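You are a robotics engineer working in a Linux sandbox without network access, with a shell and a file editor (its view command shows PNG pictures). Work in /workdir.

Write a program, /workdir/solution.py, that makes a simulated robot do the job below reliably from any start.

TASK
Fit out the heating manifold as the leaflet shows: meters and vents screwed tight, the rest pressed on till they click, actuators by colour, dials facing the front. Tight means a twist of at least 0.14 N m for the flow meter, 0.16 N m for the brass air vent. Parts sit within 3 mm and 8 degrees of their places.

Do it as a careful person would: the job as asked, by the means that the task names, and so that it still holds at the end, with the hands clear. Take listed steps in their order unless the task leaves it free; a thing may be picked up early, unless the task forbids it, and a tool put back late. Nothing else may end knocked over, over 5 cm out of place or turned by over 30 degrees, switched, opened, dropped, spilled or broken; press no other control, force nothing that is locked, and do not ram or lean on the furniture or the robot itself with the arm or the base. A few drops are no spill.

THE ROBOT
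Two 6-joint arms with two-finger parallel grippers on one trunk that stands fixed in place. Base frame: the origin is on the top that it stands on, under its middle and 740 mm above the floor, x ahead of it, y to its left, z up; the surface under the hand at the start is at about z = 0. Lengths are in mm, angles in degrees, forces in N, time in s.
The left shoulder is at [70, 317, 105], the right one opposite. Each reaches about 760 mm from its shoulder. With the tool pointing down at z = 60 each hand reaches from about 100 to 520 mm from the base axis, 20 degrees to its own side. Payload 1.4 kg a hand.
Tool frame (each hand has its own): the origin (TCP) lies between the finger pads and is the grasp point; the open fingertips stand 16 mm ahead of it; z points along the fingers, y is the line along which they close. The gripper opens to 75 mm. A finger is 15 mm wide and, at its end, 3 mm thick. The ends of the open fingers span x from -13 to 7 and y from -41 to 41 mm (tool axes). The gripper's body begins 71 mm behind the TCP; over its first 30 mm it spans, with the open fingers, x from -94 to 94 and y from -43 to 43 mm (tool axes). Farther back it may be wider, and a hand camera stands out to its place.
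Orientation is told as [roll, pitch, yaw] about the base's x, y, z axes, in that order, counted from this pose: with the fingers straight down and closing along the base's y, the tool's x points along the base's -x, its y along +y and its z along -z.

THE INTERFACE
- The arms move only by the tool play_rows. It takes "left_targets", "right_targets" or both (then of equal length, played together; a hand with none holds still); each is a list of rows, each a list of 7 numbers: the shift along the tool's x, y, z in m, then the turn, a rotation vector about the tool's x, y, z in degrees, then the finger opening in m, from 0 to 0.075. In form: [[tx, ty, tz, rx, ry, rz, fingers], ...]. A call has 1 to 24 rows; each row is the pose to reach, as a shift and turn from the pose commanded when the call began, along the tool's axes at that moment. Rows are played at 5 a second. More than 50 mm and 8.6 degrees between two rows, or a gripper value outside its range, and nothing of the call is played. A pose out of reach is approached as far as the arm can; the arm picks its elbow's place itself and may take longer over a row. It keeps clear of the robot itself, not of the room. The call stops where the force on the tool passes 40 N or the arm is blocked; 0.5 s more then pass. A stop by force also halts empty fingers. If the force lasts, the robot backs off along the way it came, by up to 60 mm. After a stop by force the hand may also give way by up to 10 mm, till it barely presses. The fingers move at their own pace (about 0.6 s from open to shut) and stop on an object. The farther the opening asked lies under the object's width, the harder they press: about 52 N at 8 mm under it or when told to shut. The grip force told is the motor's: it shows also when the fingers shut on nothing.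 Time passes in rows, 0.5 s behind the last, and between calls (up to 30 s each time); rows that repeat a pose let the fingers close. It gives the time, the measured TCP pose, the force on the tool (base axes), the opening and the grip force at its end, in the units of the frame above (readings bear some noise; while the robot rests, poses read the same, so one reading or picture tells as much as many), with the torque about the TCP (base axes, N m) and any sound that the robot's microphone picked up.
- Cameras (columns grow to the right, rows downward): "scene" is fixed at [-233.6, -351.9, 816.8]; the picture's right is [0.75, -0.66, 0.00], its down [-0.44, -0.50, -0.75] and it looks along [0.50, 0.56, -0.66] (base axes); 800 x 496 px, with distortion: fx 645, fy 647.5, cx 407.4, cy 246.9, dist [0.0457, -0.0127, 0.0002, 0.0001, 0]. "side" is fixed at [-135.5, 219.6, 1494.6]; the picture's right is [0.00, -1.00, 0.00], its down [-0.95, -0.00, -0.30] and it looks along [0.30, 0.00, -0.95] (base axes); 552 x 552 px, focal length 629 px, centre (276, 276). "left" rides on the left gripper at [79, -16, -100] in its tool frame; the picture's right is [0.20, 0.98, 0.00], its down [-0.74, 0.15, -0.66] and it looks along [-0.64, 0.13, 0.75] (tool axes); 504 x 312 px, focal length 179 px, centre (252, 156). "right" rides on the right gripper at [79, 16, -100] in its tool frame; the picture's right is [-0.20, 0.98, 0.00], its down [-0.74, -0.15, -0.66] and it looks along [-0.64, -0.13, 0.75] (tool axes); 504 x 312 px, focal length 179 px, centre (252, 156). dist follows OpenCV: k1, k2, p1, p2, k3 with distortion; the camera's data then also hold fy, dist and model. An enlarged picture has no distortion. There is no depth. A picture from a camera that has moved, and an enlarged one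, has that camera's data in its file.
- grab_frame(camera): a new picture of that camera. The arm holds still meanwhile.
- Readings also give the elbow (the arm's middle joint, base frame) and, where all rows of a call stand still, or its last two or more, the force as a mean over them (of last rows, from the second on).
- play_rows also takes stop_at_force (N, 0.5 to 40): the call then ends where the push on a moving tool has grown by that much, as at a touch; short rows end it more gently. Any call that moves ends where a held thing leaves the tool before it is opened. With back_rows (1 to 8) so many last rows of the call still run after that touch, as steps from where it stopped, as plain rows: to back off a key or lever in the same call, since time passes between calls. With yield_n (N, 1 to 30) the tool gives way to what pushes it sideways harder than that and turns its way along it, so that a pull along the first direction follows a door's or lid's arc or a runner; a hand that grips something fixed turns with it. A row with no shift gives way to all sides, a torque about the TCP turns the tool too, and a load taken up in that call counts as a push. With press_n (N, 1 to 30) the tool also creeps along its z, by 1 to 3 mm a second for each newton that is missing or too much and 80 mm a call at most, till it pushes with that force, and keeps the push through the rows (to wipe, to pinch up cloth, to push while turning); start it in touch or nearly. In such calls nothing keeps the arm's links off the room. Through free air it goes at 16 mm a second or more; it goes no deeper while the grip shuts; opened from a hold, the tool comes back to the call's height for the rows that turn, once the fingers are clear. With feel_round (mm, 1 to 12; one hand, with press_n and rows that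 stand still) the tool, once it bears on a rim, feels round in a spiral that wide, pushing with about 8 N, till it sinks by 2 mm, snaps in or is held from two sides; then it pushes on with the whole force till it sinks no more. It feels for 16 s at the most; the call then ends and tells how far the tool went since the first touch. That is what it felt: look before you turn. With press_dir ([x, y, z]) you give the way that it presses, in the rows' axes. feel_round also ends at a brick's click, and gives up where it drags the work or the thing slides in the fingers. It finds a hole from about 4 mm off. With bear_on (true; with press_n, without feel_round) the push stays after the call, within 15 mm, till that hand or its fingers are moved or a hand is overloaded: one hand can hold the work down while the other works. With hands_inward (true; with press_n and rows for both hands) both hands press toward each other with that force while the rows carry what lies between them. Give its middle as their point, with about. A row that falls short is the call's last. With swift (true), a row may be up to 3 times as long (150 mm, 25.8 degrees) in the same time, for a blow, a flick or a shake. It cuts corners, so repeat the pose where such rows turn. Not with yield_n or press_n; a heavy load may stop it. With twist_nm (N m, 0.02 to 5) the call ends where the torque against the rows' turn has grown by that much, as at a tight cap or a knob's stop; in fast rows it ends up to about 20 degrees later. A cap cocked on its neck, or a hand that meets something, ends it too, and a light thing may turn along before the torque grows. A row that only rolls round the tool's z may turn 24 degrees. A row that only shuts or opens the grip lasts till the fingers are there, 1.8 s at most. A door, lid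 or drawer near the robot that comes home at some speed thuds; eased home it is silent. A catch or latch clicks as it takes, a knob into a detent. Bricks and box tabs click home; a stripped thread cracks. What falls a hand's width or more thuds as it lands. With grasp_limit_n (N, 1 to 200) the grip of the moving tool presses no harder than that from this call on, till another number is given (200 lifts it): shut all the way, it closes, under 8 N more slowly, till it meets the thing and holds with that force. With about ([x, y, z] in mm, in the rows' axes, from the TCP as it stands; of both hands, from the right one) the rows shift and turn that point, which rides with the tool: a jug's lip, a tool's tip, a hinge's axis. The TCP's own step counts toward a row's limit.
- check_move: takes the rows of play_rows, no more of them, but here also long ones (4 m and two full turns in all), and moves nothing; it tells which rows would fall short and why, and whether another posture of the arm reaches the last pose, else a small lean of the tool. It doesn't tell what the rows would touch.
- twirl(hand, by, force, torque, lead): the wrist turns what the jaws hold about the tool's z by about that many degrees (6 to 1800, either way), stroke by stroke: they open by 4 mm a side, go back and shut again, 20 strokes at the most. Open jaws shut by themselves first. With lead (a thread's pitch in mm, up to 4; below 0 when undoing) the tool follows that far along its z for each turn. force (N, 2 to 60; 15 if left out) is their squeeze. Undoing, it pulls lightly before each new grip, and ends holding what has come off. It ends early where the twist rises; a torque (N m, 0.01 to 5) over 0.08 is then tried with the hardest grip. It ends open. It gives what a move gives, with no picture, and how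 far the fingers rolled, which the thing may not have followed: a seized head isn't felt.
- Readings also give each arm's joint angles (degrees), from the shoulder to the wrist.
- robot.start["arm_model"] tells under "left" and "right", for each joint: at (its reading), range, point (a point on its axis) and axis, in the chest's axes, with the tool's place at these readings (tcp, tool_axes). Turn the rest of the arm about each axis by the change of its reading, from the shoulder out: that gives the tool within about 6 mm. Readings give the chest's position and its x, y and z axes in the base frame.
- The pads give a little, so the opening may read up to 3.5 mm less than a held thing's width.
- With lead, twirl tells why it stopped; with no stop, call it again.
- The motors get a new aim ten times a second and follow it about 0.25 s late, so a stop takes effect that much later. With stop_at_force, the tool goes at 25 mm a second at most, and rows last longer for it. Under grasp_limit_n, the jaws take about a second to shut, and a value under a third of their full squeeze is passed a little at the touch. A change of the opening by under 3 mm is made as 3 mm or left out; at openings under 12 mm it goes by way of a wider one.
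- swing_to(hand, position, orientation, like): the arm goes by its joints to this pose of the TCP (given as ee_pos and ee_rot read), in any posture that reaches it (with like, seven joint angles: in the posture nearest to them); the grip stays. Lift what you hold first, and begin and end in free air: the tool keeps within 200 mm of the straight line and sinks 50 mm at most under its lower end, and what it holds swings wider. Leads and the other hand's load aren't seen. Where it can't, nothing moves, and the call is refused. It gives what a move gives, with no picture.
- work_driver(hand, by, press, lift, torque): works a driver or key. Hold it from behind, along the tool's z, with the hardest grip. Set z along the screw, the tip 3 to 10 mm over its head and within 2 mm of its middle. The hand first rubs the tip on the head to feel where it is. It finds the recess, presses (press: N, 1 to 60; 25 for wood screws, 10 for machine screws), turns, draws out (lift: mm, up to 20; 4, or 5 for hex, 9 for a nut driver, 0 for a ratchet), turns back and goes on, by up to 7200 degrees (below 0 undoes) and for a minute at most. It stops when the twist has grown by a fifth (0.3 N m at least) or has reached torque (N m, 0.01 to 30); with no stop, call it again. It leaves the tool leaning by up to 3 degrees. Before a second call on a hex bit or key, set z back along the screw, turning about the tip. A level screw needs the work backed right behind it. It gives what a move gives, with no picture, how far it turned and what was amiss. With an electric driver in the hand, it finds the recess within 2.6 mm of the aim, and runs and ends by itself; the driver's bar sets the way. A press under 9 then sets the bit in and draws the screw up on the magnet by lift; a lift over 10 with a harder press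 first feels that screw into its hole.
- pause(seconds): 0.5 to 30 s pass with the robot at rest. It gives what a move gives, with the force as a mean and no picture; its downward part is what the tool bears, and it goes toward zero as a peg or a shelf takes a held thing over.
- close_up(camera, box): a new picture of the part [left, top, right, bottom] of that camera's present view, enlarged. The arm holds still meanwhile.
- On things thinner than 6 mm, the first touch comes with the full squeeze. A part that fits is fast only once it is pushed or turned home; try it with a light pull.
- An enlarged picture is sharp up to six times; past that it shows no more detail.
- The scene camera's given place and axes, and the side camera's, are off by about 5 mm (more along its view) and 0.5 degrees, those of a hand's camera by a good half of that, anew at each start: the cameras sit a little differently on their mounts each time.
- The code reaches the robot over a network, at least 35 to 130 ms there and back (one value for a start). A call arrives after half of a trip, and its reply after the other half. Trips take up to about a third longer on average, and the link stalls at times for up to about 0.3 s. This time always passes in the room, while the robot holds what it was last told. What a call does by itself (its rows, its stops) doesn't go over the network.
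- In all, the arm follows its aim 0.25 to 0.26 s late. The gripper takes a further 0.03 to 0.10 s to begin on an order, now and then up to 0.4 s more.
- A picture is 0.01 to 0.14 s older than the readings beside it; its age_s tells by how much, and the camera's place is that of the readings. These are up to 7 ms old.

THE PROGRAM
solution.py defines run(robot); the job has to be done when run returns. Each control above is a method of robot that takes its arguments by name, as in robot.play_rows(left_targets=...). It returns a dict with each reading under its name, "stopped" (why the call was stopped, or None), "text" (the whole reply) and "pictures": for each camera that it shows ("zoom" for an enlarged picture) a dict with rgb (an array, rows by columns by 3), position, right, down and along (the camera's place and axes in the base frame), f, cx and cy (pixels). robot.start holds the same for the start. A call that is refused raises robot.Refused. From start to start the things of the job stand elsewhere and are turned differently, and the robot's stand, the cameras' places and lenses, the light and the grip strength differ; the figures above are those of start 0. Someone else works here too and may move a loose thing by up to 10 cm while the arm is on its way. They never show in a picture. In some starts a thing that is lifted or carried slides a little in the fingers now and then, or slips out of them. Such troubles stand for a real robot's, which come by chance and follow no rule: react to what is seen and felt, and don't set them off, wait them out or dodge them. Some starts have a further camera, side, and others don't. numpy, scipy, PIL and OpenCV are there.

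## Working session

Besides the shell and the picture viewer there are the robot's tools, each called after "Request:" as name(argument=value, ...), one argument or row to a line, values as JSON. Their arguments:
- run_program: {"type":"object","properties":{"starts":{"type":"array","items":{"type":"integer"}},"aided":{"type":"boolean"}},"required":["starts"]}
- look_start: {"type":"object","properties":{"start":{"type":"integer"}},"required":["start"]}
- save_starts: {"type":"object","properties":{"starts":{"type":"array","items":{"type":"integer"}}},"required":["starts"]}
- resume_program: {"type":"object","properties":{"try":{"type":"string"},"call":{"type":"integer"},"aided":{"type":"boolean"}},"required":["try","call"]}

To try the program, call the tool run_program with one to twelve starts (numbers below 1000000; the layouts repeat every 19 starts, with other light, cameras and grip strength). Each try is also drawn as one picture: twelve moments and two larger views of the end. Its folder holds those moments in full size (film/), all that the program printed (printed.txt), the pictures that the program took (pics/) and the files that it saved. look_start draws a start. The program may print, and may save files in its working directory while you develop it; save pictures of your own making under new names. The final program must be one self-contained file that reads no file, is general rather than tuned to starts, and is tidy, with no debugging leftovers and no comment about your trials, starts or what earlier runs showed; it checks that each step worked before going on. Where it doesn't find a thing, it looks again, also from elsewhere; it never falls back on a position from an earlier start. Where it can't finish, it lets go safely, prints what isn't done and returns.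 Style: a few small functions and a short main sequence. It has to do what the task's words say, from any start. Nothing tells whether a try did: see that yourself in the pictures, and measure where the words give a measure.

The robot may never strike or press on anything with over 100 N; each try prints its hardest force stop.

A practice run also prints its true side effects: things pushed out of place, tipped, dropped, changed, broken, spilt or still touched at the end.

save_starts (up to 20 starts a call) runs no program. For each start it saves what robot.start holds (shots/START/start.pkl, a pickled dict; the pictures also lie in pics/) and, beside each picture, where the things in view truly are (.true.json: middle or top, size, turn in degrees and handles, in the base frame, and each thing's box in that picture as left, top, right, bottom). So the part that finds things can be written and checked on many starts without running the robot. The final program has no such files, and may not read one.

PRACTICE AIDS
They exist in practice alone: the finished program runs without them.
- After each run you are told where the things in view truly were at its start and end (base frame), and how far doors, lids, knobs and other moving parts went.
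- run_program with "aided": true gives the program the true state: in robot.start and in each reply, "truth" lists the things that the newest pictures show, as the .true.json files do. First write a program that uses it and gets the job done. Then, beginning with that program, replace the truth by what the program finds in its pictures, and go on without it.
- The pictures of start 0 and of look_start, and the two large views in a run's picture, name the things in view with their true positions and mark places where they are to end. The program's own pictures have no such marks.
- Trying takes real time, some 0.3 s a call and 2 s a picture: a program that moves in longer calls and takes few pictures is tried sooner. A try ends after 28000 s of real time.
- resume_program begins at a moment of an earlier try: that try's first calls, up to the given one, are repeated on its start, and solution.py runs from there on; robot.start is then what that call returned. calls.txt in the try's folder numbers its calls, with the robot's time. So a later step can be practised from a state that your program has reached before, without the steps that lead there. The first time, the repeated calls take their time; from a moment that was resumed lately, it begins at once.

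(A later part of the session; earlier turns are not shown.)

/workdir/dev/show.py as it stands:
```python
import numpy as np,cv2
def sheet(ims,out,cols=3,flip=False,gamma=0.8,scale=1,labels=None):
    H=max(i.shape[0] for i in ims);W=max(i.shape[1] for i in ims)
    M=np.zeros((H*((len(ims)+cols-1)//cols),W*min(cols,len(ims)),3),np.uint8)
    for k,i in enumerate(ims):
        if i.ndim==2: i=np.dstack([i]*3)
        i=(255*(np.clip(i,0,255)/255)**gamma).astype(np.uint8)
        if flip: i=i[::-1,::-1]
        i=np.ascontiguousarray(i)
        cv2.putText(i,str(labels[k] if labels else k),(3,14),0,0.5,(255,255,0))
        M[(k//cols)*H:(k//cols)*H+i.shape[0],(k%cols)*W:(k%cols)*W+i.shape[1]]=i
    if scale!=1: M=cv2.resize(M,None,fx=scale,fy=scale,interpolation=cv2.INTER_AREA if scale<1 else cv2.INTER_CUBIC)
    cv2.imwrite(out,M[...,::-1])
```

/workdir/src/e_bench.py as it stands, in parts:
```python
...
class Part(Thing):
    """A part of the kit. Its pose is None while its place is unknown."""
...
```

Request:
run_program(
  starts=[0,5,6,9,8,4,13,16,17],
)

```text
start 0: the program ran to its end; ended at 290 s after 115 calls; force stops 0; side effects: none; picture: runs/036_start0/film.png
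truly, at the start (base frame, mm): flow meter middle [274.0, -5.0, 53.0], turned -79.0 degrees; flow meter middle [287.0, -70.0, 53.0], turned -79.0 degrees; flow meter middle [299.0, -134.0, 53.0], turned -79.0 degrees; flow meter middle [336.0, 7.0, 53.0], turned -79.0 degrees; red locking collar middle [272.0, 581.0, 11.0], turned 39.0 degrees; red locking collar middle [69.0, 483.0, 11.0], turned -146.0 degrees; red locking collar middle [278.0, 741.0, 11.0], turned 90.0 degrees; red locking collar middle [521.0, 413.0, 11.0], turned 2.0 degrees; brass air vent middle [349.0, -57.0, 52.0], turned -79.0 degrees; brass air vent middle [362.0, -122.0, 52.0], turned -79.0 degrees; green actuator middle [354.0, 503.0, 26.0], turned -101.0 degrees; yellow actuator middle [382.0, 718.0, 21.0], turned 117.0 degrees; purple actuator middle [436.0, 539.0, 26.0], turned -75.0 degrees; orange actuator middle [365.0, 592.0, 26.0], turned -108.0 degrees; red valve handle middle [143.0, 505.0, 9.0], turned -176.0 degrees; blue valve handle middle [621.0, 540.0, 9.0], turned 140.0 degrees
truly, at the end (base frame, mm): flow meter middle [274.0, -5.0, 53.0], turned -79.0 degrees; flow meter middle [287.0, -70.0, 53.0], turned -79.0 degrees; flow meter middle [299.0, -134.0, 53.0], turned -79.0 degrees; flow meter middle [336.0, 7.0, 53.0], turned -79.0 degrees; red locking collar middle [272.0, 581.0, 11.0], turned 39.0 degrees; red locking collar middle [69.0, 483.0, 11.0], turned -146.0 degrees; red locking collar middle [278.0, 741.0, 11.0], turned 90.0 degrees; red locking collar middle [521.0, 413.0, 11.0], turned 2.0 degrees; brass air vent middle [349.0, -57.0, 52.0], turned -79.0 degrees; brass air vent middle [362.0, -122.0, 52.0], turned -79.0 degrees; green actuator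 middle [354.0, 503.0, 26.0], turned -101.0 degrees; yellow actuator middle [382.0, 718.0, 21.0], turned 117.0 degrees; purple actuator middle [436.0, 539.0, 26.0], turned -75.0 degrees; orange actuator middle [365.0, 592.0, 26.0], turned -108.0 degrees; red valve handle middle [143.0, 505.0, 9.0], turned -176.0 degrees; blue valve handle middle [621.0, 540.0, 9.0], turned 140.0 degrees
[] True 44 cpu 29

start 5: the program ran to its end; ended at 307 s after 123 calls; force stops 0; side effects: none; picture: runs/036_start5/film.png
truly, at the start (base frame, mm): flow meter middle [254.0, -88.0, 53.0], turned -65.0 degrees; flow meter middle [282.0, -147.0, 53.0], turned -65.0 degrees; flow meter middle [310.0, -207.0, 53.0], turned -65.0 degrees; flow meter middle [312.0, -60.0, 53.0], turned -65.0 degrees; red locking collar middle [436.0, 484.0, 11.0], turned 159.0 degrees; red locking collar middle [219.0, 259.0, 11.0], turned 87.0 degrees; red locking collar middle [148.0, 467.0, 11.0], turned -108.0 degrees; red locking collar middle [476.0, 690.0, 11.0], turned 46.0 degrees; brass air vent middle [340.0, -120.0, 52.0], turned -65.0 degrees; brass air vent middle [368.0, -180.0, 52.0], turned -65.0 degrees; green actuator middle [328.0, 525.0, 26.0], turned -60.0 degrees; yellow actuator middle [291.0, 643.0, 26.0], turned -83.0 degrees; purple actuator middle [592.0, 446.0, 21.0], turned 61.0 degrees; orange actuator middle [378.0, 642.0, 26.0], turned -97.0 degrees; red valve handle middle [132.0, 641.0, 9.0], turned -160.0 degrees; blue valve handle middle [497.0, 552.0, 9.0], turned 116.0 degrees
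truly, at the end (base frame, mm): flow meter middle [254.0, -88.0, 53.0], turned -65.0 degrees; flow meter middle [282.0, -147.0, 53.0], turned -65.0 degrees; flow meter middle [310.0, -207.0, 53.0], turned -65.0 degrees; flow meter middle [312.0, -60.0, 53.0], turned -65.0 degrees; red locking collar middle [436.0, 484.0, 11.0], turned 159.0 degrees; red locking collar middle [219.0, 259.0, 11.0], turned 87.0 degrees; red locking collar middle [148.0, 467.0, 11.0], turned -108.0 degrees; red locking collar middle [476.0, 690.0, 11.0], turned 46.0 degrees; brass air vent middle [340.0, -120.0, 52.0], turned -65.0 degrees; brass air vent middle [368.0, -180.0, 52.0], turned -65.0 degrees; green actuator middle [328.0, 525.0, 26.0], turned -60.0 degrees; yellow actuator middle [291.0, 643.0, 26.0], turned -83.0 degrees; purple actuator middle [592.0, 446.0, 21.0], turned 61.0 degrees; orange actuator middle [378.0, 642.0, 26.0], turned -97.0 degrees; red valve handle middle [132.0, 641.0, 9.0], turned -160.0 degrees; blue valve handle middle [497.0, 552.0, 9.0], turned 116.0 degrees
[] True 44 cpu 27

start 6: the program ran to its end; ended at 278 s after 115 calls; force stops 0; side effects: none; picture: runs/036_start6/film.png
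truly, at the start (base frame, mm): flow meter middle [318.0, -493.0, 53.0], turned -108.0 degrees; flow meter middle [298.0, -556.0, 53.0], turned -108.0 degrees; flow meter middle [277.0, -618.0, 53.0], turned -108.0 degrees; flow meter middle [379.0, -512.0, 53.0], turned -108.0 degrees; red locking collar middle [214.0, -112.0, 11.0], turned 81.0 degrees; red locking collar middle [585.0, 43.0, 11.0], turned -17.0 degrees; red locking collar middle [462.0, 259.0, 11.0], turned -32.0 degrees; red locking collar middle [504.0, 51.0, 11.0], turned 32.0 degrees; brass air vent middle [358.0, -575.0, 52.0], turned -108.0 degrees; brass air vent middle [338.0, -638.0, 52.0], turned -108.0 degrees; green actuator middle [322.0, -54.0, 26.0], turned -64.0 degrees; yellow actuator middle [320.0, 271.0, 21.0], turned 54.0 degrees; purple actuator middle [501.0, -27.0, 26.0], turned -124.0 degrees; orange actuator middle [371.0, 134.0, 26.0], turned -119.0 degrees; red valve handle middle [231.0, -259.0, 9.0], turned 15.0 degrees; blue valve handle middle [423.0, -99.0, 9.0], turned 128.0 degrees
truly, at the end (base frame, mm): flow meter middle [318.0, -493.0, 53.0], turned -108.0 degrees; flow meter middle [298.0, -556.0, 53.0], turned -108.0 degrees; flow meter middle [277.0, -618.0, 53.0], turned -108.0 degrees; flow meter middle [379.0, -512.0, 53.0], turned -108.0 degrees; red locking collar middle [214.0, -112.0, 11.0], turned 81.0 degrees; red locking collar middle [585.0, 43.0, 11.0], turned -17.0 degrees; red locking collar middle [462.0, 259.0, 11.0], turned -32.0 degrees; red locking collar middle [504.0, 51.0, 11.0], turned 32.0 degrees; brass air vent middle [358.0, -575.0, 52.0], turned -108.0 degrees; brass air vent middle [338.0, -638.0, 52.0], turned -108.0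 degrees; green actuator middle [322.0, -54.0, 26.0], turned -64.0 degrees; yellow actuator middle [320.0, 271.0, 21.0], turned 54.0 degrees; purple actuator middle [501.0, -27.0, 26.0], turned -124.0 degrees; orange actuator middle [371.0, 134.0, 26.0], turned -119.0 degrees; red valve handle middle [231.0, -259.0, 9.0], turned 15.0 degrees; blue valve handle middle [423.0, -99.0, 9.0], turned 128.0 degrees
[] True 44 cpu 28

start 9: the program ran to its end; ended at 295 s after 116 calls; force stops 0; side effects: none; picture: runs/036_start9/film.png
truly, at the start (base frame, mm): flow meter middle [256.0, -467.0, 53.0], turned -89.0 degrees; flow meter middle [257.0, -533.0, 53.0], turned -89.0 degrees; flow meter middle [258.0, -599.0, 53.0], turned -89.0 degrees; flow meter middle [320.0, -466.0, 53.0], turned -89.0 degrees; red locking collar middle [575.0, 149.0, 11.0], turned -100.0 degrees; red locking collar middle [98.0, -151.0, 11.0], turned -160.0 degrees; red locking collar middle [159.0, -154.0, 11.0], turned -27.0 degrees; red locking collar middle [94.0, 38.0, 11.0], turned -70.0 degrees; brass air vent middle [321.0, -532.0, 52.0], turned -89.0 degrees; brass air vent middle [322.0, -598.0, 52.0], turned -89.0 degrees; green actuator middle [299.0, 12.0, 21.0], turned -58.0 degrees; yellow actuator middle [375.0, 172.0, 21.0], turned 10.0 degrees; purple actuator middle [463.0, 62.0, 26.0], turned -95.0 degrees; orange actuator middle [437.0, -10.0, 26.0], turned -57.0 degrees; red valve handle middle [232.0, 226.0, 9.0], turned 9.0 degrees; blue valve handle middle [517.0, -13.0, 9.0], turned 90.0 degrees
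truly, at the end (base frame, mm): flow meter middle [256.0, -467.0, 53.0], turned -89.0 degrees; flow meter middle [257.0, -533.0, 53.0], turned -89.0 degrees; flow meter middle [258.0, -599.0, 53.0], turned -89.0 degrees; flow meter middle [320.0, -466.0, 53.0], turned -89.0 degrees; red locking collar middle [575.0, 149.0, 11.0], turned -100.0 degrees; red locking collar middle [98.0, -151.0, 11.0], turned -160.0 degrees; red locking collar middle [159.0, -154.0, 11.0], turned -27.0 degrees; red locking collar middle [94.0, 38.0, 11.0], turned -70.0 degrees; brass air vent middle [321.0, -532.0, 52.0], turned -89.0 degrees; brass air vent middle [322.0, -598.0, 52.0], turned -89.0 degrees; green actuator middle [299.0, 12.0, 21.0], turned -58.0 degrees; yellow actuator middle [375.0, 172.0, 21.0], turned 10.0 degrees; purple actuator middle [463.0, 62.0, 26.0], turned -95.0 degrees; orange actuator middle [437.0, -10.0, 26.0], turned -57.0 degrees; red valve handle middle [232.0, 226.0, 9.0], turned 9.0 degrees; blue valve handle middle [517.0, -13.0, 9.0], turned 90.0 degrees
[] True 44 cpu 29

start 8: the program ran to its end; ended at 539 s after 191 calls; force stops 0; side effects: none; picture: runs/036_start8/film.png
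truly, at the start (base frame, mm): flow meter middle [127.0, -4.0, 53.0], turned -61.0 degrees; flow meter middle [160.0, -62.0, 53.0], turned -61.0 degrees; flow meter middle [192.0, -119.0, 53.0], turned -61.0 degrees; flow meter middle [183.0, 27.0, 53.0], turned -61.0 degrees; red locking collar middle [420.0, 640.0, 11.0], turned 53.0 degrees; red locking collar middle [181.0, 363.0, 11.0], turned -170.0 degrees; red locking collar middle [154.0, 627.0, 11.0], turned 26.0 degrees; red locking collar middle [497.0, 663.0, 11.0], turned 173.0 degrees; brass air vent middle [215.0, -30.0, 52.0], turned -61.0 degrees; brass air vent middle [248.0, -88.0, 52.0], turned -61.0 degrees; green actuator middle [469.0, 400.0, 26.0], turned -74.0 degrees; yellow actuator middle [435.0, 766.0, 21.0], turned 76.0 degrees; purple actuator middle [464.0, 552.0, 21.0], turned 90.0 degrees; orange actuator middle [370.0, 566.0, 26.0], turned -89.0 degrees; red valve handle middle [270.0, 578.0, 9.0], turned 73.0 degrees; blue valve handle middle [575.0, 318.0, 9.0], turned -116.0 degrees
truly, at the end (base frame, mm): flow meter middle [127.0, -4.0, 53.0], turned -61.0 degrees; flow meter middle [160.0, -62.0, 53.0], turned -61.0 degrees; flow meter middle [192.0, -119.0, 53.0], turned -61.0 degrees; flow meter middle [183.0, 27.0, 53.0], turned -61.0 degrees; red locking collar middle [420.0, 640.0, 11.0], turned 53.0 degrees; red locking collar middle [181.0, 363.0, 11.0], turned -170.0 degrees; red locking collar middle [154.0, 627.0, 11.0], turned 26.0 degrees; red locking collar middle [497.0, 663.0, 11.0], turned 173.0 degrees; brass air vent middle [215.0, -30.0, 52.0], turned -61.0 degrees; brass air vent middle [248.0, -88.0, 52.0], turned -61.0 degrees; green actuator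 middle [469.0, 400.0, 26.0], turned -74.0 degrees; yellow actuator middle [435.0, 766.0, 21.0], turned 76.0 degrees; purple actuator middle [464.0, 552.0, 21.0], turned 90.0 degrees; orange actuator middle [370.0, 566.0, 26.0], turned -89.0 degrees; red valve handle middle [270.0, 578.0, 9.0], turned 73.0 degrees; blue valve handle middle [575.0, 318.0, 9.0], turned -116.0 degrees
['dial'] True 68 cpu 56

start 4: the program ran to its end; ended at 335 s after 129 calls; force stops 0; side effects: none; picture: runs/036_start4/film.png
truly, at the start (base frame, mm): flow meter middle [271.0, -240.0, 53.0], turned -96.0 degrees; flow meter middle [264.0, -305.0, 53.0], turned -96.0 degrees; flow meter middle [257.0, -371.0, 53.0], turned -96.0 degrees; flow meter middle [334.0, -246.0, 53.0], turned -96.0 degrees; red locking collar middle [103.0, 119.0, 11.0], turned -7.0 degrees; red locking collar middle [446.0, 363.0, 11.0], turned 126.0 degrees; red locking collar middle [676.0, 324.0, 11.0], turned 119.0 degrees; brass air vent middle [328.0, -312.0, 52.0], turned -96.0 degrees; brass air vent middle [321.0, -377.0, 52.0], turned -96.0 degrees; green actuator middle [353.0, 279.0, 26.0], turned -112.0 degrees; yellow actuator middle [374.0, 435.0, 21.0], turned -69.0 degrees; purple actuator middle [464.0, 293.0, 21.0], turned -12.0 degrees; orange actuator middle [338.0, 365.0, 26.0], turned -88.0 degrees; red valve handle middle [484.0, 67.0, 9.0], turned -25.0 degrees; blue valve handle middle [454.0, 230.0, 9.0], turned 3.0 degrees; dial thermometer middle [128.0, -161.0, 7.0], turned 109.0 degrees
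truly, at the end (base frame, mm): flow meter middle [271.0, -240.0, 53.0], turned -96.0 degrees; flow meter middle [264.0, -305.0, 53.0], turned -96.0 degrees; flow meter middle [257.0, -371.0, 53.0], turned -96.0 degrees; flow meter middle [334.0, -246.0, 53.0], turned -96.0 degrees; red locking collar middle [103.0, 119.0, 11.0], turned -7.0 degrees; red locking collar middle [446.0, 363.0, 11.0], turned 126.0 degrees; red locking collar middle [676.0, 324.0, 11.0], turned 119.0 degrees; brass air vent middle [328.0, -312.0, 52.0], turned -96.0 degrees; brass air vent middle [321.0, -377.0, 52.0], turned -96.0 degrees; green actuator middle [353.0, 279.0, 26.0], turned -112.0 degrees; yellow actuator middle [374.0, 435.0, 21.0], turned -69.0 degrees; purple actuator middle [464.0, 293.0, 21.0], turned -12.0 degrees; orange actuator middle [338.0, 365.0, 26.0], turned -88.0 degrees; red valve handle middle [484.0, 67.0, 9.0], turned -25.0 degrees; dial thermometer middle [128.0, -161.0, 7.0], turned 109.0 degrees; dial thermometer middle [356.0, -426.0, 7.0], turned 63.0 degrees
[] True 44 cpu 28

start 13: the program ran to its end; ended at 337 s after 128 calls; force stops 0; side effects: none; picture: runs/036_start13/film.png
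truly, at the start (base frame, mm): flow meter middle [170.0, 64.0, 53.0], turned -101.0 degrees; flow meter middle [158.0, -1.0, 53.0], turned -101.0 degrees; flow meter middle [146.0, -66.0, 53.0], turned -101.0 degrees; flow meter middle [233.0, 52.0, 53.0], turned -101.0 degrees; red locking collar middle [157.0, 426.0, 11.0], turned 108.0 degrees; red locking collar middle [145.0, 605.0, 11.0], turned -96.0 degrees; red locking collar middle [155.0, 362.0, 11.0], turned 150.0 degrees; brass air vent middle [221.0, -13.0, 52.0], turned -101.0 degrees; brass air vent middle [209.0, -78.0, 52.0], turned -101.0 degrees; green actuator middle [362.0, 516.0, 26.0], turned -59.0 degrees; yellow actuator middle [407.0, 741.0, 21.0], turned -114.0 degrees; purple actuator middle [510.0, 522.0, 21.0], turned -42.0 degrees; orange actuator middle [382.0, 647.0, 26.0], turned -99.0 degrees; red valve handle middle [294.0, 631.0, 9.0], turned 2.0 degrees; blue valve handle middle [471.0, 641.0, 9.0], turned -145.0 degrees; dial thermometer middle [164.0, 107.0, 7.0], turned 119.0 degrees
truly, at the end (base frame, mm): flow meter middle [170.0, 64.0, 53.0], turned -101.0 degrees; flow meter middle [158.0, -1.0, 53.0], turned -101.0 degrees; flow meter middle [146.0, -66.0, 53.0], turned -101.0 degrees; flow meter middle [233.0, 52.0, 53.0], turned -101.0 degrees; red locking collar middle [157.0, 426.0, 11.0], turned 108.0 degrees; red locking collar middle [410.0, 439.0, 11.0], turned 133.0 degrees; red locking collar middle [145.0, 605.0, 11.0], turned -96.0 degrees; red locking collar middle [155.0, 362.0, 11.0], turned 150.0 degrees; brass air vent middle [221.0, -13.0, 52.0], turned -101.0 degrees; brass air vent middle [209.0, -78.0, 52.0], turned -101.0 degrees; green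 actuator middle [362.0, 516.0, 26.0], turned -59.0 degrees; yellow actuator middle [407.0, 741.0, 21.0], turned -114.0 degrees; purple actuator middle [510.0, 522.0, 21.0], turned -42.0 degrees; orange actuator middle [382.0, 647.0, 26.0], turned -99.0 degrees; red valve handle middle [294.0, 631.0, 9.0], turned 2.0 degrees; blue valve handle middle [471.0, 641.0, 9.0], turned -145.0 degrees
[] True 44 cpu 28

start 16: the program ran to its end; ended at 303 s after 121 calls; force stops 0; side effects: none; picture: runs/036_start16/film.png
truly, at the start (base frame, mm): flow meter middle [165.0, -481.0, 53.0], turned -112.0 degrees; flow meter middle [141.0, -542.0, 53.0], turned -112.0 degrees; flow meter middle [116.0, -603.0, 53.0], turned -112.0 degrees; flow meter middle [225.0, -505.0, 53.0], turned -112.0 degrees; red locking collar middle [446.0, -74.0, 11.0], turned -51.0 degrees; red locking collar middle [207.0, 138.0, 11.0], turned -172.0 degrees; red locking collar middle [225.0, -228.0, 11.0], turned 165.0 degrees; red locking collar middle [223.0, -33.0, 11.0], turned -163.0 degrees; brass air vent middle [200.0, -566.0, 52.0], turned -112.0 degrees; brass air vent middle [175.0, -627.0, 52.0], turned -112.0 degrees; green actuator middle [363.0, -7.0, 21.0], turned 175.0 degrees; yellow actuator middle [295.0, 136.0, 21.0], turned 38.0 degrees; purple actuator middle [562.0, -37.0, 26.0], turned -60.0 degrees; orange actuator middle [406.0, 117.0, 26.0], turned -75.0 degrees; red valve handle middle [537.0, 229.0, 9.0], turned -157.0 degrees; blue valve handle middle [119.0, -83.0, 9.0], turned -65.0 degrees
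truly, at the end (base frame, mm): flow meter middle [165.0, -481.0, 53.0], turned -112.0 degrees; flow meter middle [141.0, -542.0, 53.0], turned -112.0 degrees; flow meter middle [116.0, -603.0, 53.0], turned -112.0 degrees; flow meter middle [225.0, -505.0, 53.0], turned -112.0 degrees; red locking collar middle [446.0, -74.0, 11.0], turned -51.0 degrees; red locking collar middle [207.0, 138.0, 11.0], turned -172.0 degrees; red locking collar middle [225.0, -228.0, 11.0], turned 165.0 degrees; red locking collar middle [223.0, -33.0, 11.0], turned -163.0 degrees; brass air vent middle [200.0, -566.0, 52.0], turned -112.0 degrees; brass air vent middle [175.0, -627.0, 52.0], turned -112.0 degrees; green actuator middle [363.0, -7.0, 21.0], turned 175.0 degrees; yellow actuator middle [295.0, 136.0, 21.0], turned 38.0 degrees; purple actuator middle [562.0, -37.0, 26.0], turned -60.0 degrees; orange actuator middle [406.0, 117.0, 26.0], turned -75.0 degrees; red valve handle middle [537.0, 229.0, 9.0], turned -157.0 degrees; blue valve handle middle [119.0, -83.0, 9.0], turned -65.0 degrees
[] True 44 cpu 29

start 17: the program ran to its end; ended at 337 s after 127 calls; force stops 0; side effects: none; picture: runs/036_start17/film.png
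truly, at the start (base frame, mm): flow meter middle [193.0, 87.0, 53.0], turned -118.0 degrees; flow meter middle [163.0, 29.0, 53.0], turned -118.0 degrees; flow meter middle [132.0, -30.0, 53.0], turned -118.0 degrees; flow meter middle [250.0, 57.0, 53.0], turned -118.0 degrees; red locking collar middle [115.0, 551.0, 11.0], turned -114.0 degrees; red locking collar middle [299.0, 813.0, 11.0], turned -179.0 degrees; red locking collar middle [142.0, 266.0, 11.0], turned 98.0 degrees; red locking collar middle [583.0, 592.0, 11.0], turned 161.0 degrees; brass air vent middle [219.0, -1.0, 52.0], turned -118.0 degrees; brass air vent middle [188.0, -59.0, 52.0], turned -118.0 degrees; green actuator middle [298.0, 512.0, 26.0], turned -123.0 degrees; yellow actuator middle [276.0, 651.0, 21.0], turned 14.0 degrees; purple actuator middle [486.0, 487.0, 21.0], turned -86.0 degrees; orange actuator middle [403.0, 568.0, 26.0], turned -105.0 degrees; red valve handle middle [216.0, 742.0, 9.0], turned -22.0 degrees; blue valve handle middle [442.0, 736.0, 9.0], turned 115.0 degrees
truly, at the end (base frame, mm): flow meter middle [193.0, 87.0, 53.0], turned -118.0 degrees; flow meter middle [163.0, 29.0, 53.0], turned -118.0 degrees; flow meter middle [132.0, -30.0, 53.0], turned -118.0 degrees; flow meter middle [250.0, 57.0, 53.0], turned -118.0 degrees; red locking collar middle [115.0, 551.0, 11.0], turned -114.0 degrees; red locking collar middle [299.0, 813.0, 11.0], turned -179.0 degrees; red locking collar middle [142.0, 266.0, 11.0], turned 98.0 degrees; red locking collar middle [583.0, 592.0, 11.0], turned 161.0 degrees; brass air vent middle [219.0, -1.0, 52.0], turned -118.0 degrees; brass air vent middle [188.0, -59.0, 52.0], turned -118.0 degrees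; green actuator middle [298.0, 512.0, 26.0], turned -123.0 degrees; yellow actuator middle [276.0, 651.0, 21.0], turned 14.0 degrees; purple actuator middle [486.0, 487.0, 21.0], turned -86.0 degrees; orange actuator middle [403.0, 568.0, 26.0], turned -105.0 degrees; red valve handle middle [216.0, 742.0, 9.0], turned -22.0 degrees; blue valve handle middle [442.0, 736.0, 9.0], turned 115.0 degrees
[] True 44 cpu 27
```

```bash
cd /workdir && python - <<'E'
import cv2,numpy as np,glob
ims=[]
for s in (8,4,13,16,17):
    f=glob.glob(f'runs/036_start{s}/my.png')
    if f:
        i=cv2.imread(f[0]);print(s,i.shape)
        for k in range(min(i.shape[1]//504,3)): ims.append(i[:312,504*k:504*k+504])
import sys;sys.path[:0]=['dev']
from show import sheet
sheet([i[...,::-1] for i in ims],'tmp/a.png',3,gamma=1)
E
```

```text
8 (312, 2016, 3)
4 (312, 1008, 3)
13 (312, 2016, 3)
16 (312, 1008, 3)
17 (312, 2016, 3)
```

View /workdir/tmp/a.png

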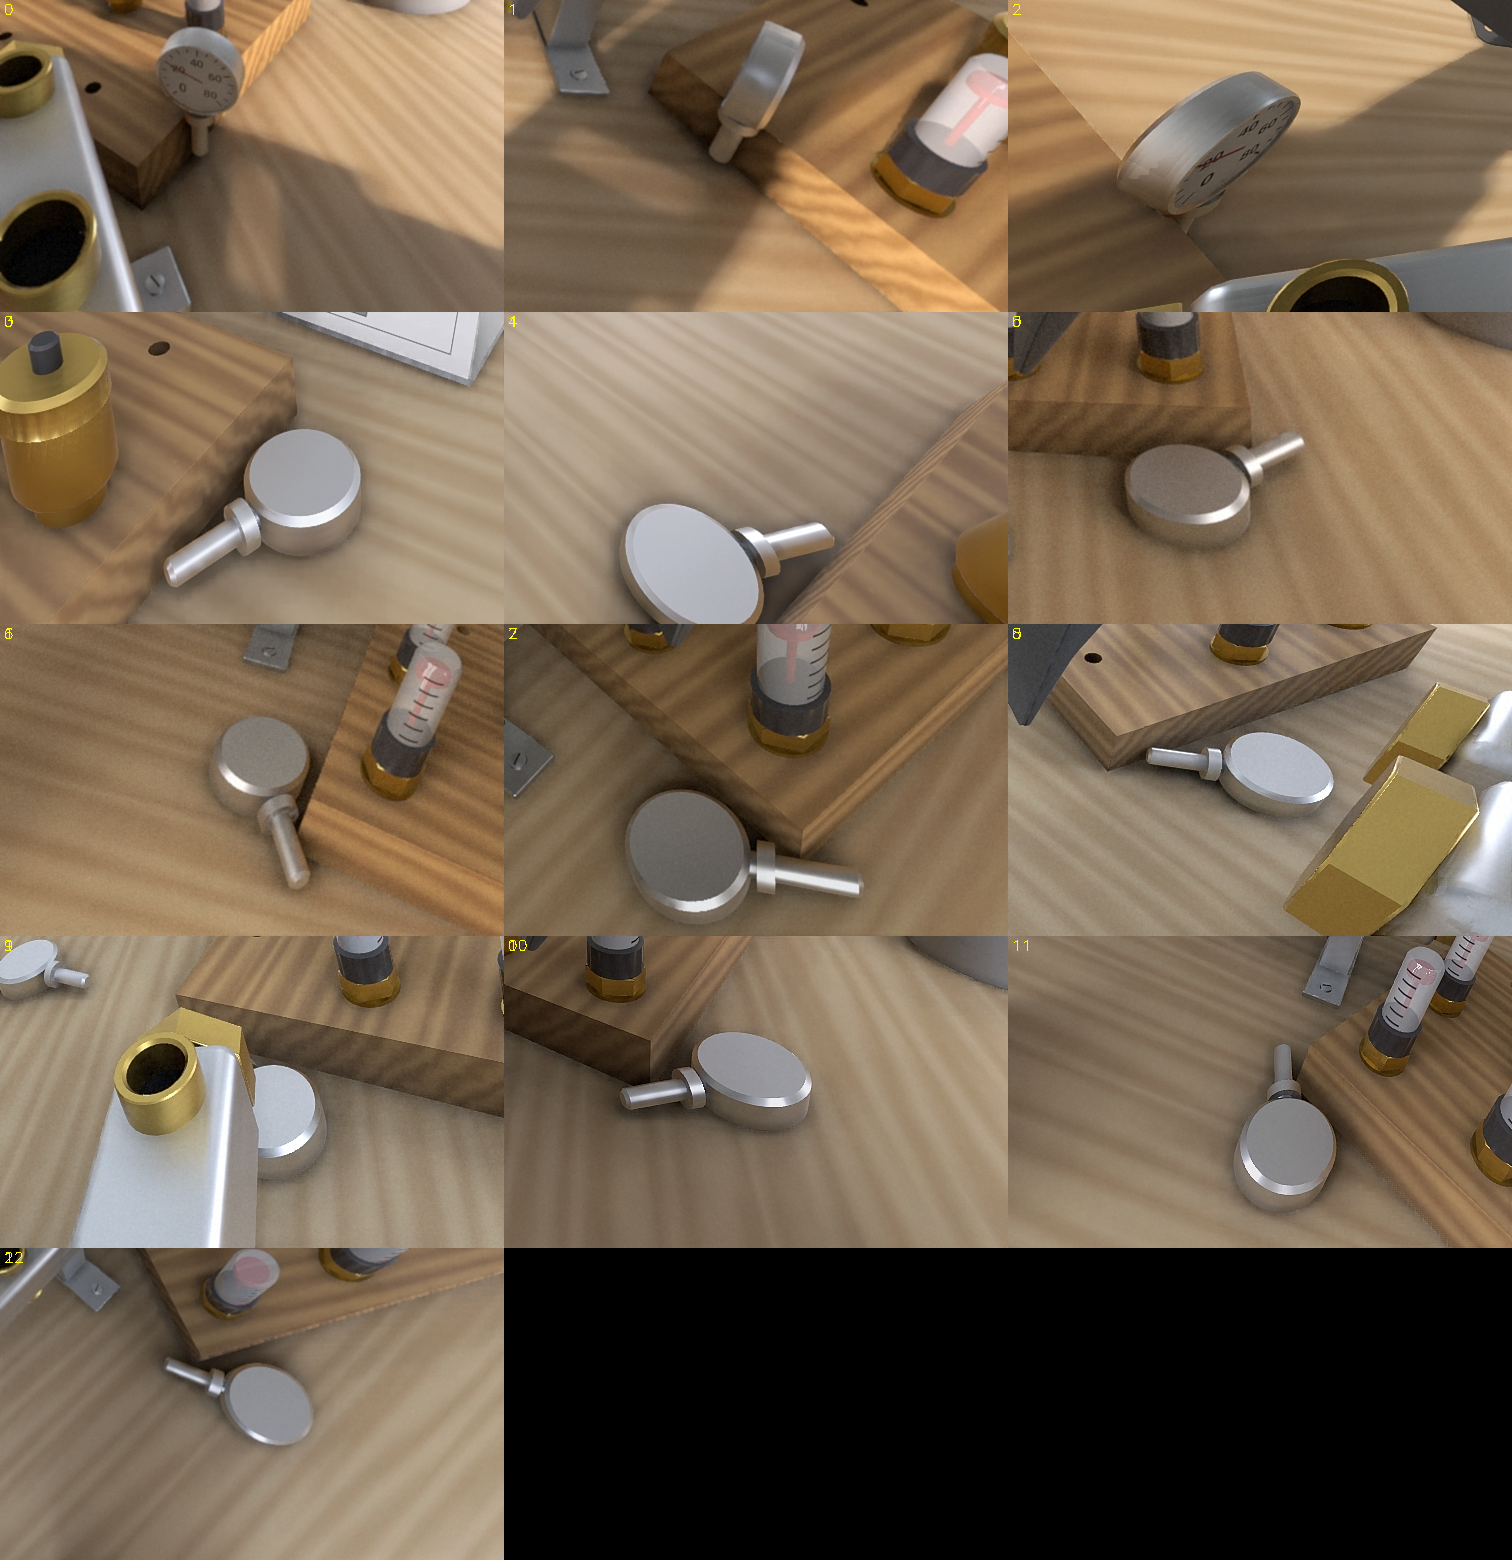

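```bash
cd /workdir && python - <<'E'
f='tmp/p1.py';s=open(f).read()
s=s.replace("    import os\n","    import os\n    old=b.parts;b.parts=[Part(*e) for e in KIT]\n    for p,o in zip(b.parts,old): p.T=o.T\n")
open(f,'w').write(s)
f='src/g_plan.py';s=open(f).read()
a=s.index('class Grasps');b=s.index('def across')
s=s[:a]+s[b:]
a=s.index('STEEP, FLAT');b=s.index('def spins')
s=s[:a]+'''STEEP, FLAT = (0, -15, 15, -30, 30, 45), (60, 75, 90, 110, 130, -50, -70, -90, -110, -130)
GRASPS = dict(
    meter=across(19, 57, 0, STEEP) + across(19, 48, 8, FLAT),
    vent=across(34, 44, 0, STEEP) + across(32, 33, 3, FLAT),
    collar=across(33, 11, 9, STEEP) + across(33, 11, 4, FLAT),
    actuator=across(42, 40, 0, STEEP) + across(42, 40, 5, FLAT),
    handle=across(18, 10, 8, STEEP) + across(60, 15, 10, (68, *FLAT), rz(90))
    + across(16, 8, 10, STEEP, rx(90)) + across(16, 8, 10, STEEP, rx(90) @ rz(180)),
    dial=across(14, 55, 0, STEEP, rz(90))
    + [g for a in (0, -25, 25, -50, 50, 130, 155, 180, 205, 230) for g in across(40, 51, 11.5, FLAT[:5], rx(a))])


'''+s[b:]
open(f,'w').write(s)
E
AGE=1 OMP_NUM_THREADS=1 python tmp/p1.py > tmp/p1.txt; cat tmp/p1.txt
```

```text
0 4 [282. 247.]
     collar@[-216.  247.] now 10 pick 10 put 3 direct -2
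     collar@[-13. 346.] now 10 pick 10 put 1 direct -1
     collar@[ -6. 507.] now 9 pick 9 put 2 direct 0
     collar@[235. 178.] now 9 pick 9 put 7 direct 2
     green actuator@[ 70. 268.] now 6 pick 6 put 14 direct 6
     yellow actuator@[ 97. 484.] now 8 pick 8 put 4 direct -99
     purple actuator@[152. 304.] now 14 pick 14 put 5 direct 4
     blue handle@[338. 306.] now -99 pick -99 put 12 direct -99
     red handle@[-141.  271.] now 9 pick 9 put 12 direct 3
     dial@[ 135. -473.] now 10 pick 10 put 14 direct -99
1 4 [275. 344.]
     collar@[-159.   91.] now 10 pick 10 put 3 direct 1
     collar@[-58. 151.] now 9 pick 9 put 2 direct -1
     collar@[-101.  432.] now 9 pick 9 put -1 direct -1
     collar@[ 11. 357.] now 9 pick 9 put 3 direct 3
     green actuator@[ 35. 183.] now -99 pick -99 put 14 direct -99
     yellow actuator@[101. 468.] now 3 pick 3 put 12 direct -99
     purple actuator@[160. 224.] now 0 pick 0 put 5 direct -99
     orange actuator@[164. 326.] now 14 pick 14 put 4 direct 4
     red handle@[251.  71.] now 0 pick 0 put 12 direct -99
     dial@[ 103. -449.] now 10 pick 10 put 14 direct -99
     dial@[-113. -162.] now 8 pick 8 put 14 direct 4
2 4 [294. 240.]
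     collar@[174. 280.] now 10 pick 10 put 3 direct 2
     collar@[-173.  485.] now 10 pick 10 put 0 direct -1
     collar@[255. 157.] now 10 pick 10 put 0 direct 0
     collar@[-117.   32.] now 6 pick 6 put 7 direct 2
     green actuator@[ 54. 234.] now -3 pick -3 put 14 direct -3
     yellow actuator@[114. 556.] now 8 pick 8 put 7 direct -99
     orange actuator@[  2. 346.] now 14 pick 14 put 11 direct -99
     blue handle@[165. 152.] now 10 pick 10 put 12 direct -99
     red handle@[240. 409.] now 2 pick 7 put 12 direct -99
     dial@[-103. -236.] now 9 pick 9 put 14 direct 4
3 4 [ 292. -169.]
     collar@[-95. 335.] now 11 pick 11 put 2 direct 1
     collar@[145. 419.] now 10 pick 10 put 1 direct -99
     collar@[-103.  153.] now 10 pick 10 put 4 direct 4
     yellow actuator@[ 37. 449.] now 14 pick 14 put 13 direct -2
     orange actuator@[223. 367.] now 14 pick 14 put 9 direct 1
     blue handle@[263.  46.] now -99 pick -99 put 12 direct -99
     dial@[-129.  -70.] now 1 pick 0 put 14 direct -99
     dial@[  -4. -189.] now -99 pick -0 put 14 direct -0
4 4 [304. -33.]
     collar@[-181.  132.] now 10 pick 10 put 4 direct 4
     collar@[395. 341.] now 4 pick 4 put 4 direct -1
     collar@[-164.  388.] now 2 pick 2 put 6 direct -2
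     yellow actuator@[ 88. 452.] now 14 pick 14 put 14 direct -99
     purple actuator@[180. 307.] now 10 pick 10 put 10 direct -99
     blue handle@[170. 247.] now 4 pick 9 put 12 direct 2
     red handle@[201.  83.] now -1 pick -1 put 12 direct -99
     dial@[-249.   -1.] now -99 pick -99 put 14 direct -99
5 4 [279. 235.]
     collar@[-137.  232.] now 10 pick 10 put 3 direct 3
     collar@[150. 249.] now 10 pick 10 put 0 direct -99
     collar@[192. 456.] now 8 pick 8 put 0 direct 0
     collar@[-68.  25.] now 8 pick 8 put 7 direct 4
     purple actuator@[308. 212.] now 14 pick 14 put 11 direct -99
     blue handle@[213. 317.] now -99 pick -99 put 12 direct -99
     red handle@[-153.  405.] now 9 pick 9 put 12 direct 1
     dial@[172.  15.] now 10 pick 10 put 14 direct 6
     dial@[-133. -111.] now 9 pick 9 put 14 direct 3
6 4 [ 288. -262.]
     collar@[178. 526.] now 10 pick 10 put 6 direct 6
     collar@[-70. 153.] now 10 pick 10 put 0 direct 0
     collar@[220. 317.] now 9 pick 9 put -99 direct -99
     collar@[304. 309.] now 8 pick 8 put 4 direct 3
     green actuator@[ 37. 212.] now -99 pick -99 put 14 direct -99
     yellow actuator@[ 33. 537.] now 14 pick 14 put 9 direct -99
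     blue handle@[140. 165.] now 5 pick 5 put 12 direct -99
     red handle@[-55.   8.] now -99 pick -99 put 12 direct -99
     dial@[ -92. -140.] now 9 pick 9 put 14 direct -2
     dial@[-283.  613.] now -99 pick -99 put 14 direct -99
7 4 [ 280. -265.]
     collar@[ 96. 358.] now 10 pick 10 put 6 direct 6
     collar@[-165.   90.] now 10 pick 10 put 0 direct -1
     collar@[320. 153.] now 8 pick 8 put -1 direct -1
     collar@[-146.  -41.] now 1 pick 1 put 4 direct 1
     orange actuator@[100. 283.] now 12 pick 14 put 4 direct -0
     blue handle@[ 89. 550.] now 9 pick 9 put 12 direct -99
     dial@[165. -99.] now -99 pick -99 put 14 direct -99
8 5 [285. 230.]
     collar@[-131.  393.] now 10 pick 10 put 3 direct 3
     collar@[-103.  129.] now 10 pick 10 put 0 direct -3
     collar@[133. 405.] now 9 pick 9 put 0 direct 0
     collar@[212. 429.] now 8 pick 8 put 6 direct 3
     yellow actuator@[150. 533.] now 8 pick 8 put 5 direct -99
     purple actuator@[180. 319.] now 13 pick 14 put 10 direct -99
     blue handle@[292.  84.] now 9 pick 9 put 12 direct -99
9 4 [ 281. -265.]
     collar@[-125.  110.] now 10 pick 10 put 6 direct 6
     collar@[-191.  303.] now 10 pick 10 put 2 direct -1
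     collar@[-185.  115.] now 9 pick 9 put -1 direct -99
     collar@[292. 415.] now 9 pick 9 put 3 direct -99
     green actuator@[ 14. 277.] now 9 pick 9 put 14 direct -99
     yellow actuator@[ 90. 438.] now 14 pick 14 put 9 direct -99
     purple actuator@[179. 328.] now 14 pick 14 put 4 direct 4
     orange actuator@[154. 256.] now 9 pick 13 put 4 direct -2
     blue handle@[235. 254.] now 7 pick 7 put 12 direct -99
10 4 [284. 225.]
     collar@[-272.  276.] now 11 pick 11 put 3 direct 3
     collar@[  4. 423.] now 10 pick 10 put 0 direct -1
     collar@[-58. 321.] now 10 pick 10 put 0 direct 0
     collar@[-97. 566.] now 9 pick 9 put 6 direct 4
     green actuator@[ 81. 299.] now 12 pick 12 put 14 direct 1
     yellow actuator@[175. 460.] now 10 pick 10 put 4 direct -99
     purple actuator@[191. 305.] now 13 pick 14 put 8 direct -99
     blue handle@[230.  57.] now 9 pick 9 put 12 direct -99
     red handle@[336. 111.] now 7 pick 7 put 12 direct -99
     dial@[ 140. -284.] now 7 pick 7 put 14 direct -99
     dial@[156. -59.] now -99 pick -0 put 14 direct -0
11 4 [ 265. -157.]
     collar@[169. 199.] now 10 pick 10 put 2 direct 1
     collar@[-108.  122.] now 10 pick 10 put 2 direct 0
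     collar@[-46.  18.] now 9 pick 9 put 4 direct 1
     yellow actuator@[209. 397.] now 14 pick 14 put 13 direct -99
     purple actuator@[278. 257.] now 7 pick 7 put 9 direct -99
     blue handle@[ 63. 517.] now 10 pick 10 put 12 direct 5
     red handle@[ 12. 266.] now 2 pick 8 put 12 direct -99
     dial@[-106. -326.] now 10 pick 10 put 14 direct -3
12 4 [ 287. -271.]
     collar@[113. 484.] now 11 pick 11 put 6 direct 6
     collar@[331. 265.] now 8 pick 8 put 0 direct -1
     collar@[-227.   97.] now 7 pick 7 put -2 direct -99
     collar@[-151.   16.] now 7 pick -99 put 4 direct -99
     green actuator@[ 50. 245.] now 6 pick 6 put 14 direct 5
     yellow actuator@[246. 535.] now 9 pick 9 put 9 direct -99
     purple actuator@[153. 179.] now 4 pick 4 put 8 direct -99
     orange actuator@[125. 312.] now 14 pick 14 put 5 direct 5
     blue handle@[ 35. 459.] now 10 pick 10 put 12 direct 6
     red handle@[-183.  378.] now 10 pick 10 put 12 direct -99
13 4 [279. 230.]
     collar@[-139.  371.] now 10 pick 10 put 3 direct 3
     collar@[-127.  191.] now 10 pick 10 put 0 direct -1
     collar@[-130.  127.] now 8 pick 9 put 0 direct -1
     collar@[128. 203.] now -99 pick -99 put 7 direct -99
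     yellow actuator@[124. 507.] now 8 pick 8 put 7 direct -0
     purple actuator@[228. 286.] now 13 pick 13 put 11 direct -99
     blue handle@[189. 406.] now 8 pick 8 put 12 direct -99
     red handle@[ 11. 396.] now 9 pick 9 put 12 direct -99
     dial@[-122. -128.] now 7 pick 6 put 14 direct -99
14 4 [ 291. -179.]
     collar@[-265.  266.] now 10 pick 10 put 2 direct 1
     collar@[-36.  41.] now 9 pick -1 put 0 direct -1
     collar@[ 46. 214.] now -99 pick -99 put 4 direct -99
     yellow actuator@[156. 461.] now 14 pick 14 put 13 direct 3
     orange actuator@[144. 264.] now 6 pick 6 put 9 direct -1
     blue handle@[-64. 446.] now 9 pick 9 put 12 direct -99
     red handle@[228. 197.] now 7 pick 7 put 12 direct -99
15 4 [ 284. -173.]
     collar@[-242.  255.] now 10 pick 10 put 2 direct 0
     collar@[-84. 164.] now 10 pick 10 put 0 direct 0
     collar@[266. 243.] now 9 pick 9 put 4 direct 4
     green actuator@[ 26. 250.] now -1 pick -1 put 14 direct -99
     red handle@[-84. 234.] now 9 pick 9 put 12 direct 1
     dial@[-187. -276.] now 7 pick 7 put 14 direct -99
16 4 [ 281. -267.]
     collar@[-78. 405.] now 11 pick 11 put 6 direct 6
     collar@[-60. 233.] now 10 pick 10 put 0 direct -0
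     collar@[164. 190.] now 10 pick 10 put -2 direct -2
     collar@[-61.  39.] now 9 pick 9 put 4 direct 4
     green actuator@[ 78. 259.] now 2 pick 2 put 14 direct 1
     yellow actuator@[ 11. 403.] now 14 pick 14 put 9 direct 2
     orange actuator@[123. 383.] now 14 pick 14 put 5 direct 5
     blue handle@[-166.  183.] now 9 pick 9 put 12 direct 2
     dial@[ 129. -306.] now 9 pick 9 put 14 direct -3
     dial@[  -5. -210.] now -99 pick -99 put 14 direct -99
17 5 [282. 239.]
     collar@[-169.  316.] now 10 pick 10 put 4 direct 4
     collar@[300. 357.] now 9 pick 9 put -0 direct -1
     collar@[ 15. 580.] now 9 pick 9 put 0 direct 0
     collar@[-144.   30.] now -1 pick -99 put 7 direct -99
     yellow actuator@[ -7. 417.] now 14 pick 14 put 9 direct -99
     purple actuator@[201. 252.] now 13 pick 13 put 11 direct 1
     blue handle@[158. 502.] now 7 pick 7 put 12 direct -99
     red handle@[-69. 509.] now 9 pick 9 put 12 direct 3
     dial@[-125. -112.] now 8 pick 8 put 14 direct 5
18 4 [299.  45.]
     collar@[ 52. 260.] now 7 pick 9 put 4 direct -1
     collar@[-100.  287.] now 9 pick 9 put 4 direct 3
     collar@[331. 401.] now 8 pick 8 put 6 direct 4
     green actuator@[133. 222.] now 5 pick 5 put 14 direct -99
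     yellow actuator@[ 12. 495.] now 14 pick 14 put 14 direct -99
     blue handle@[282. 308.] now 8 pick 8 put 12 direct -99
     red handle@[-132.  390.] now 9 pick 9 put 12 direct -1
     dial@[ 133. -243.] now 9 pick 9 put 14 direct 6
     dial@[ -70. -425.] now 1 pick 1 put 14 direct 1
```

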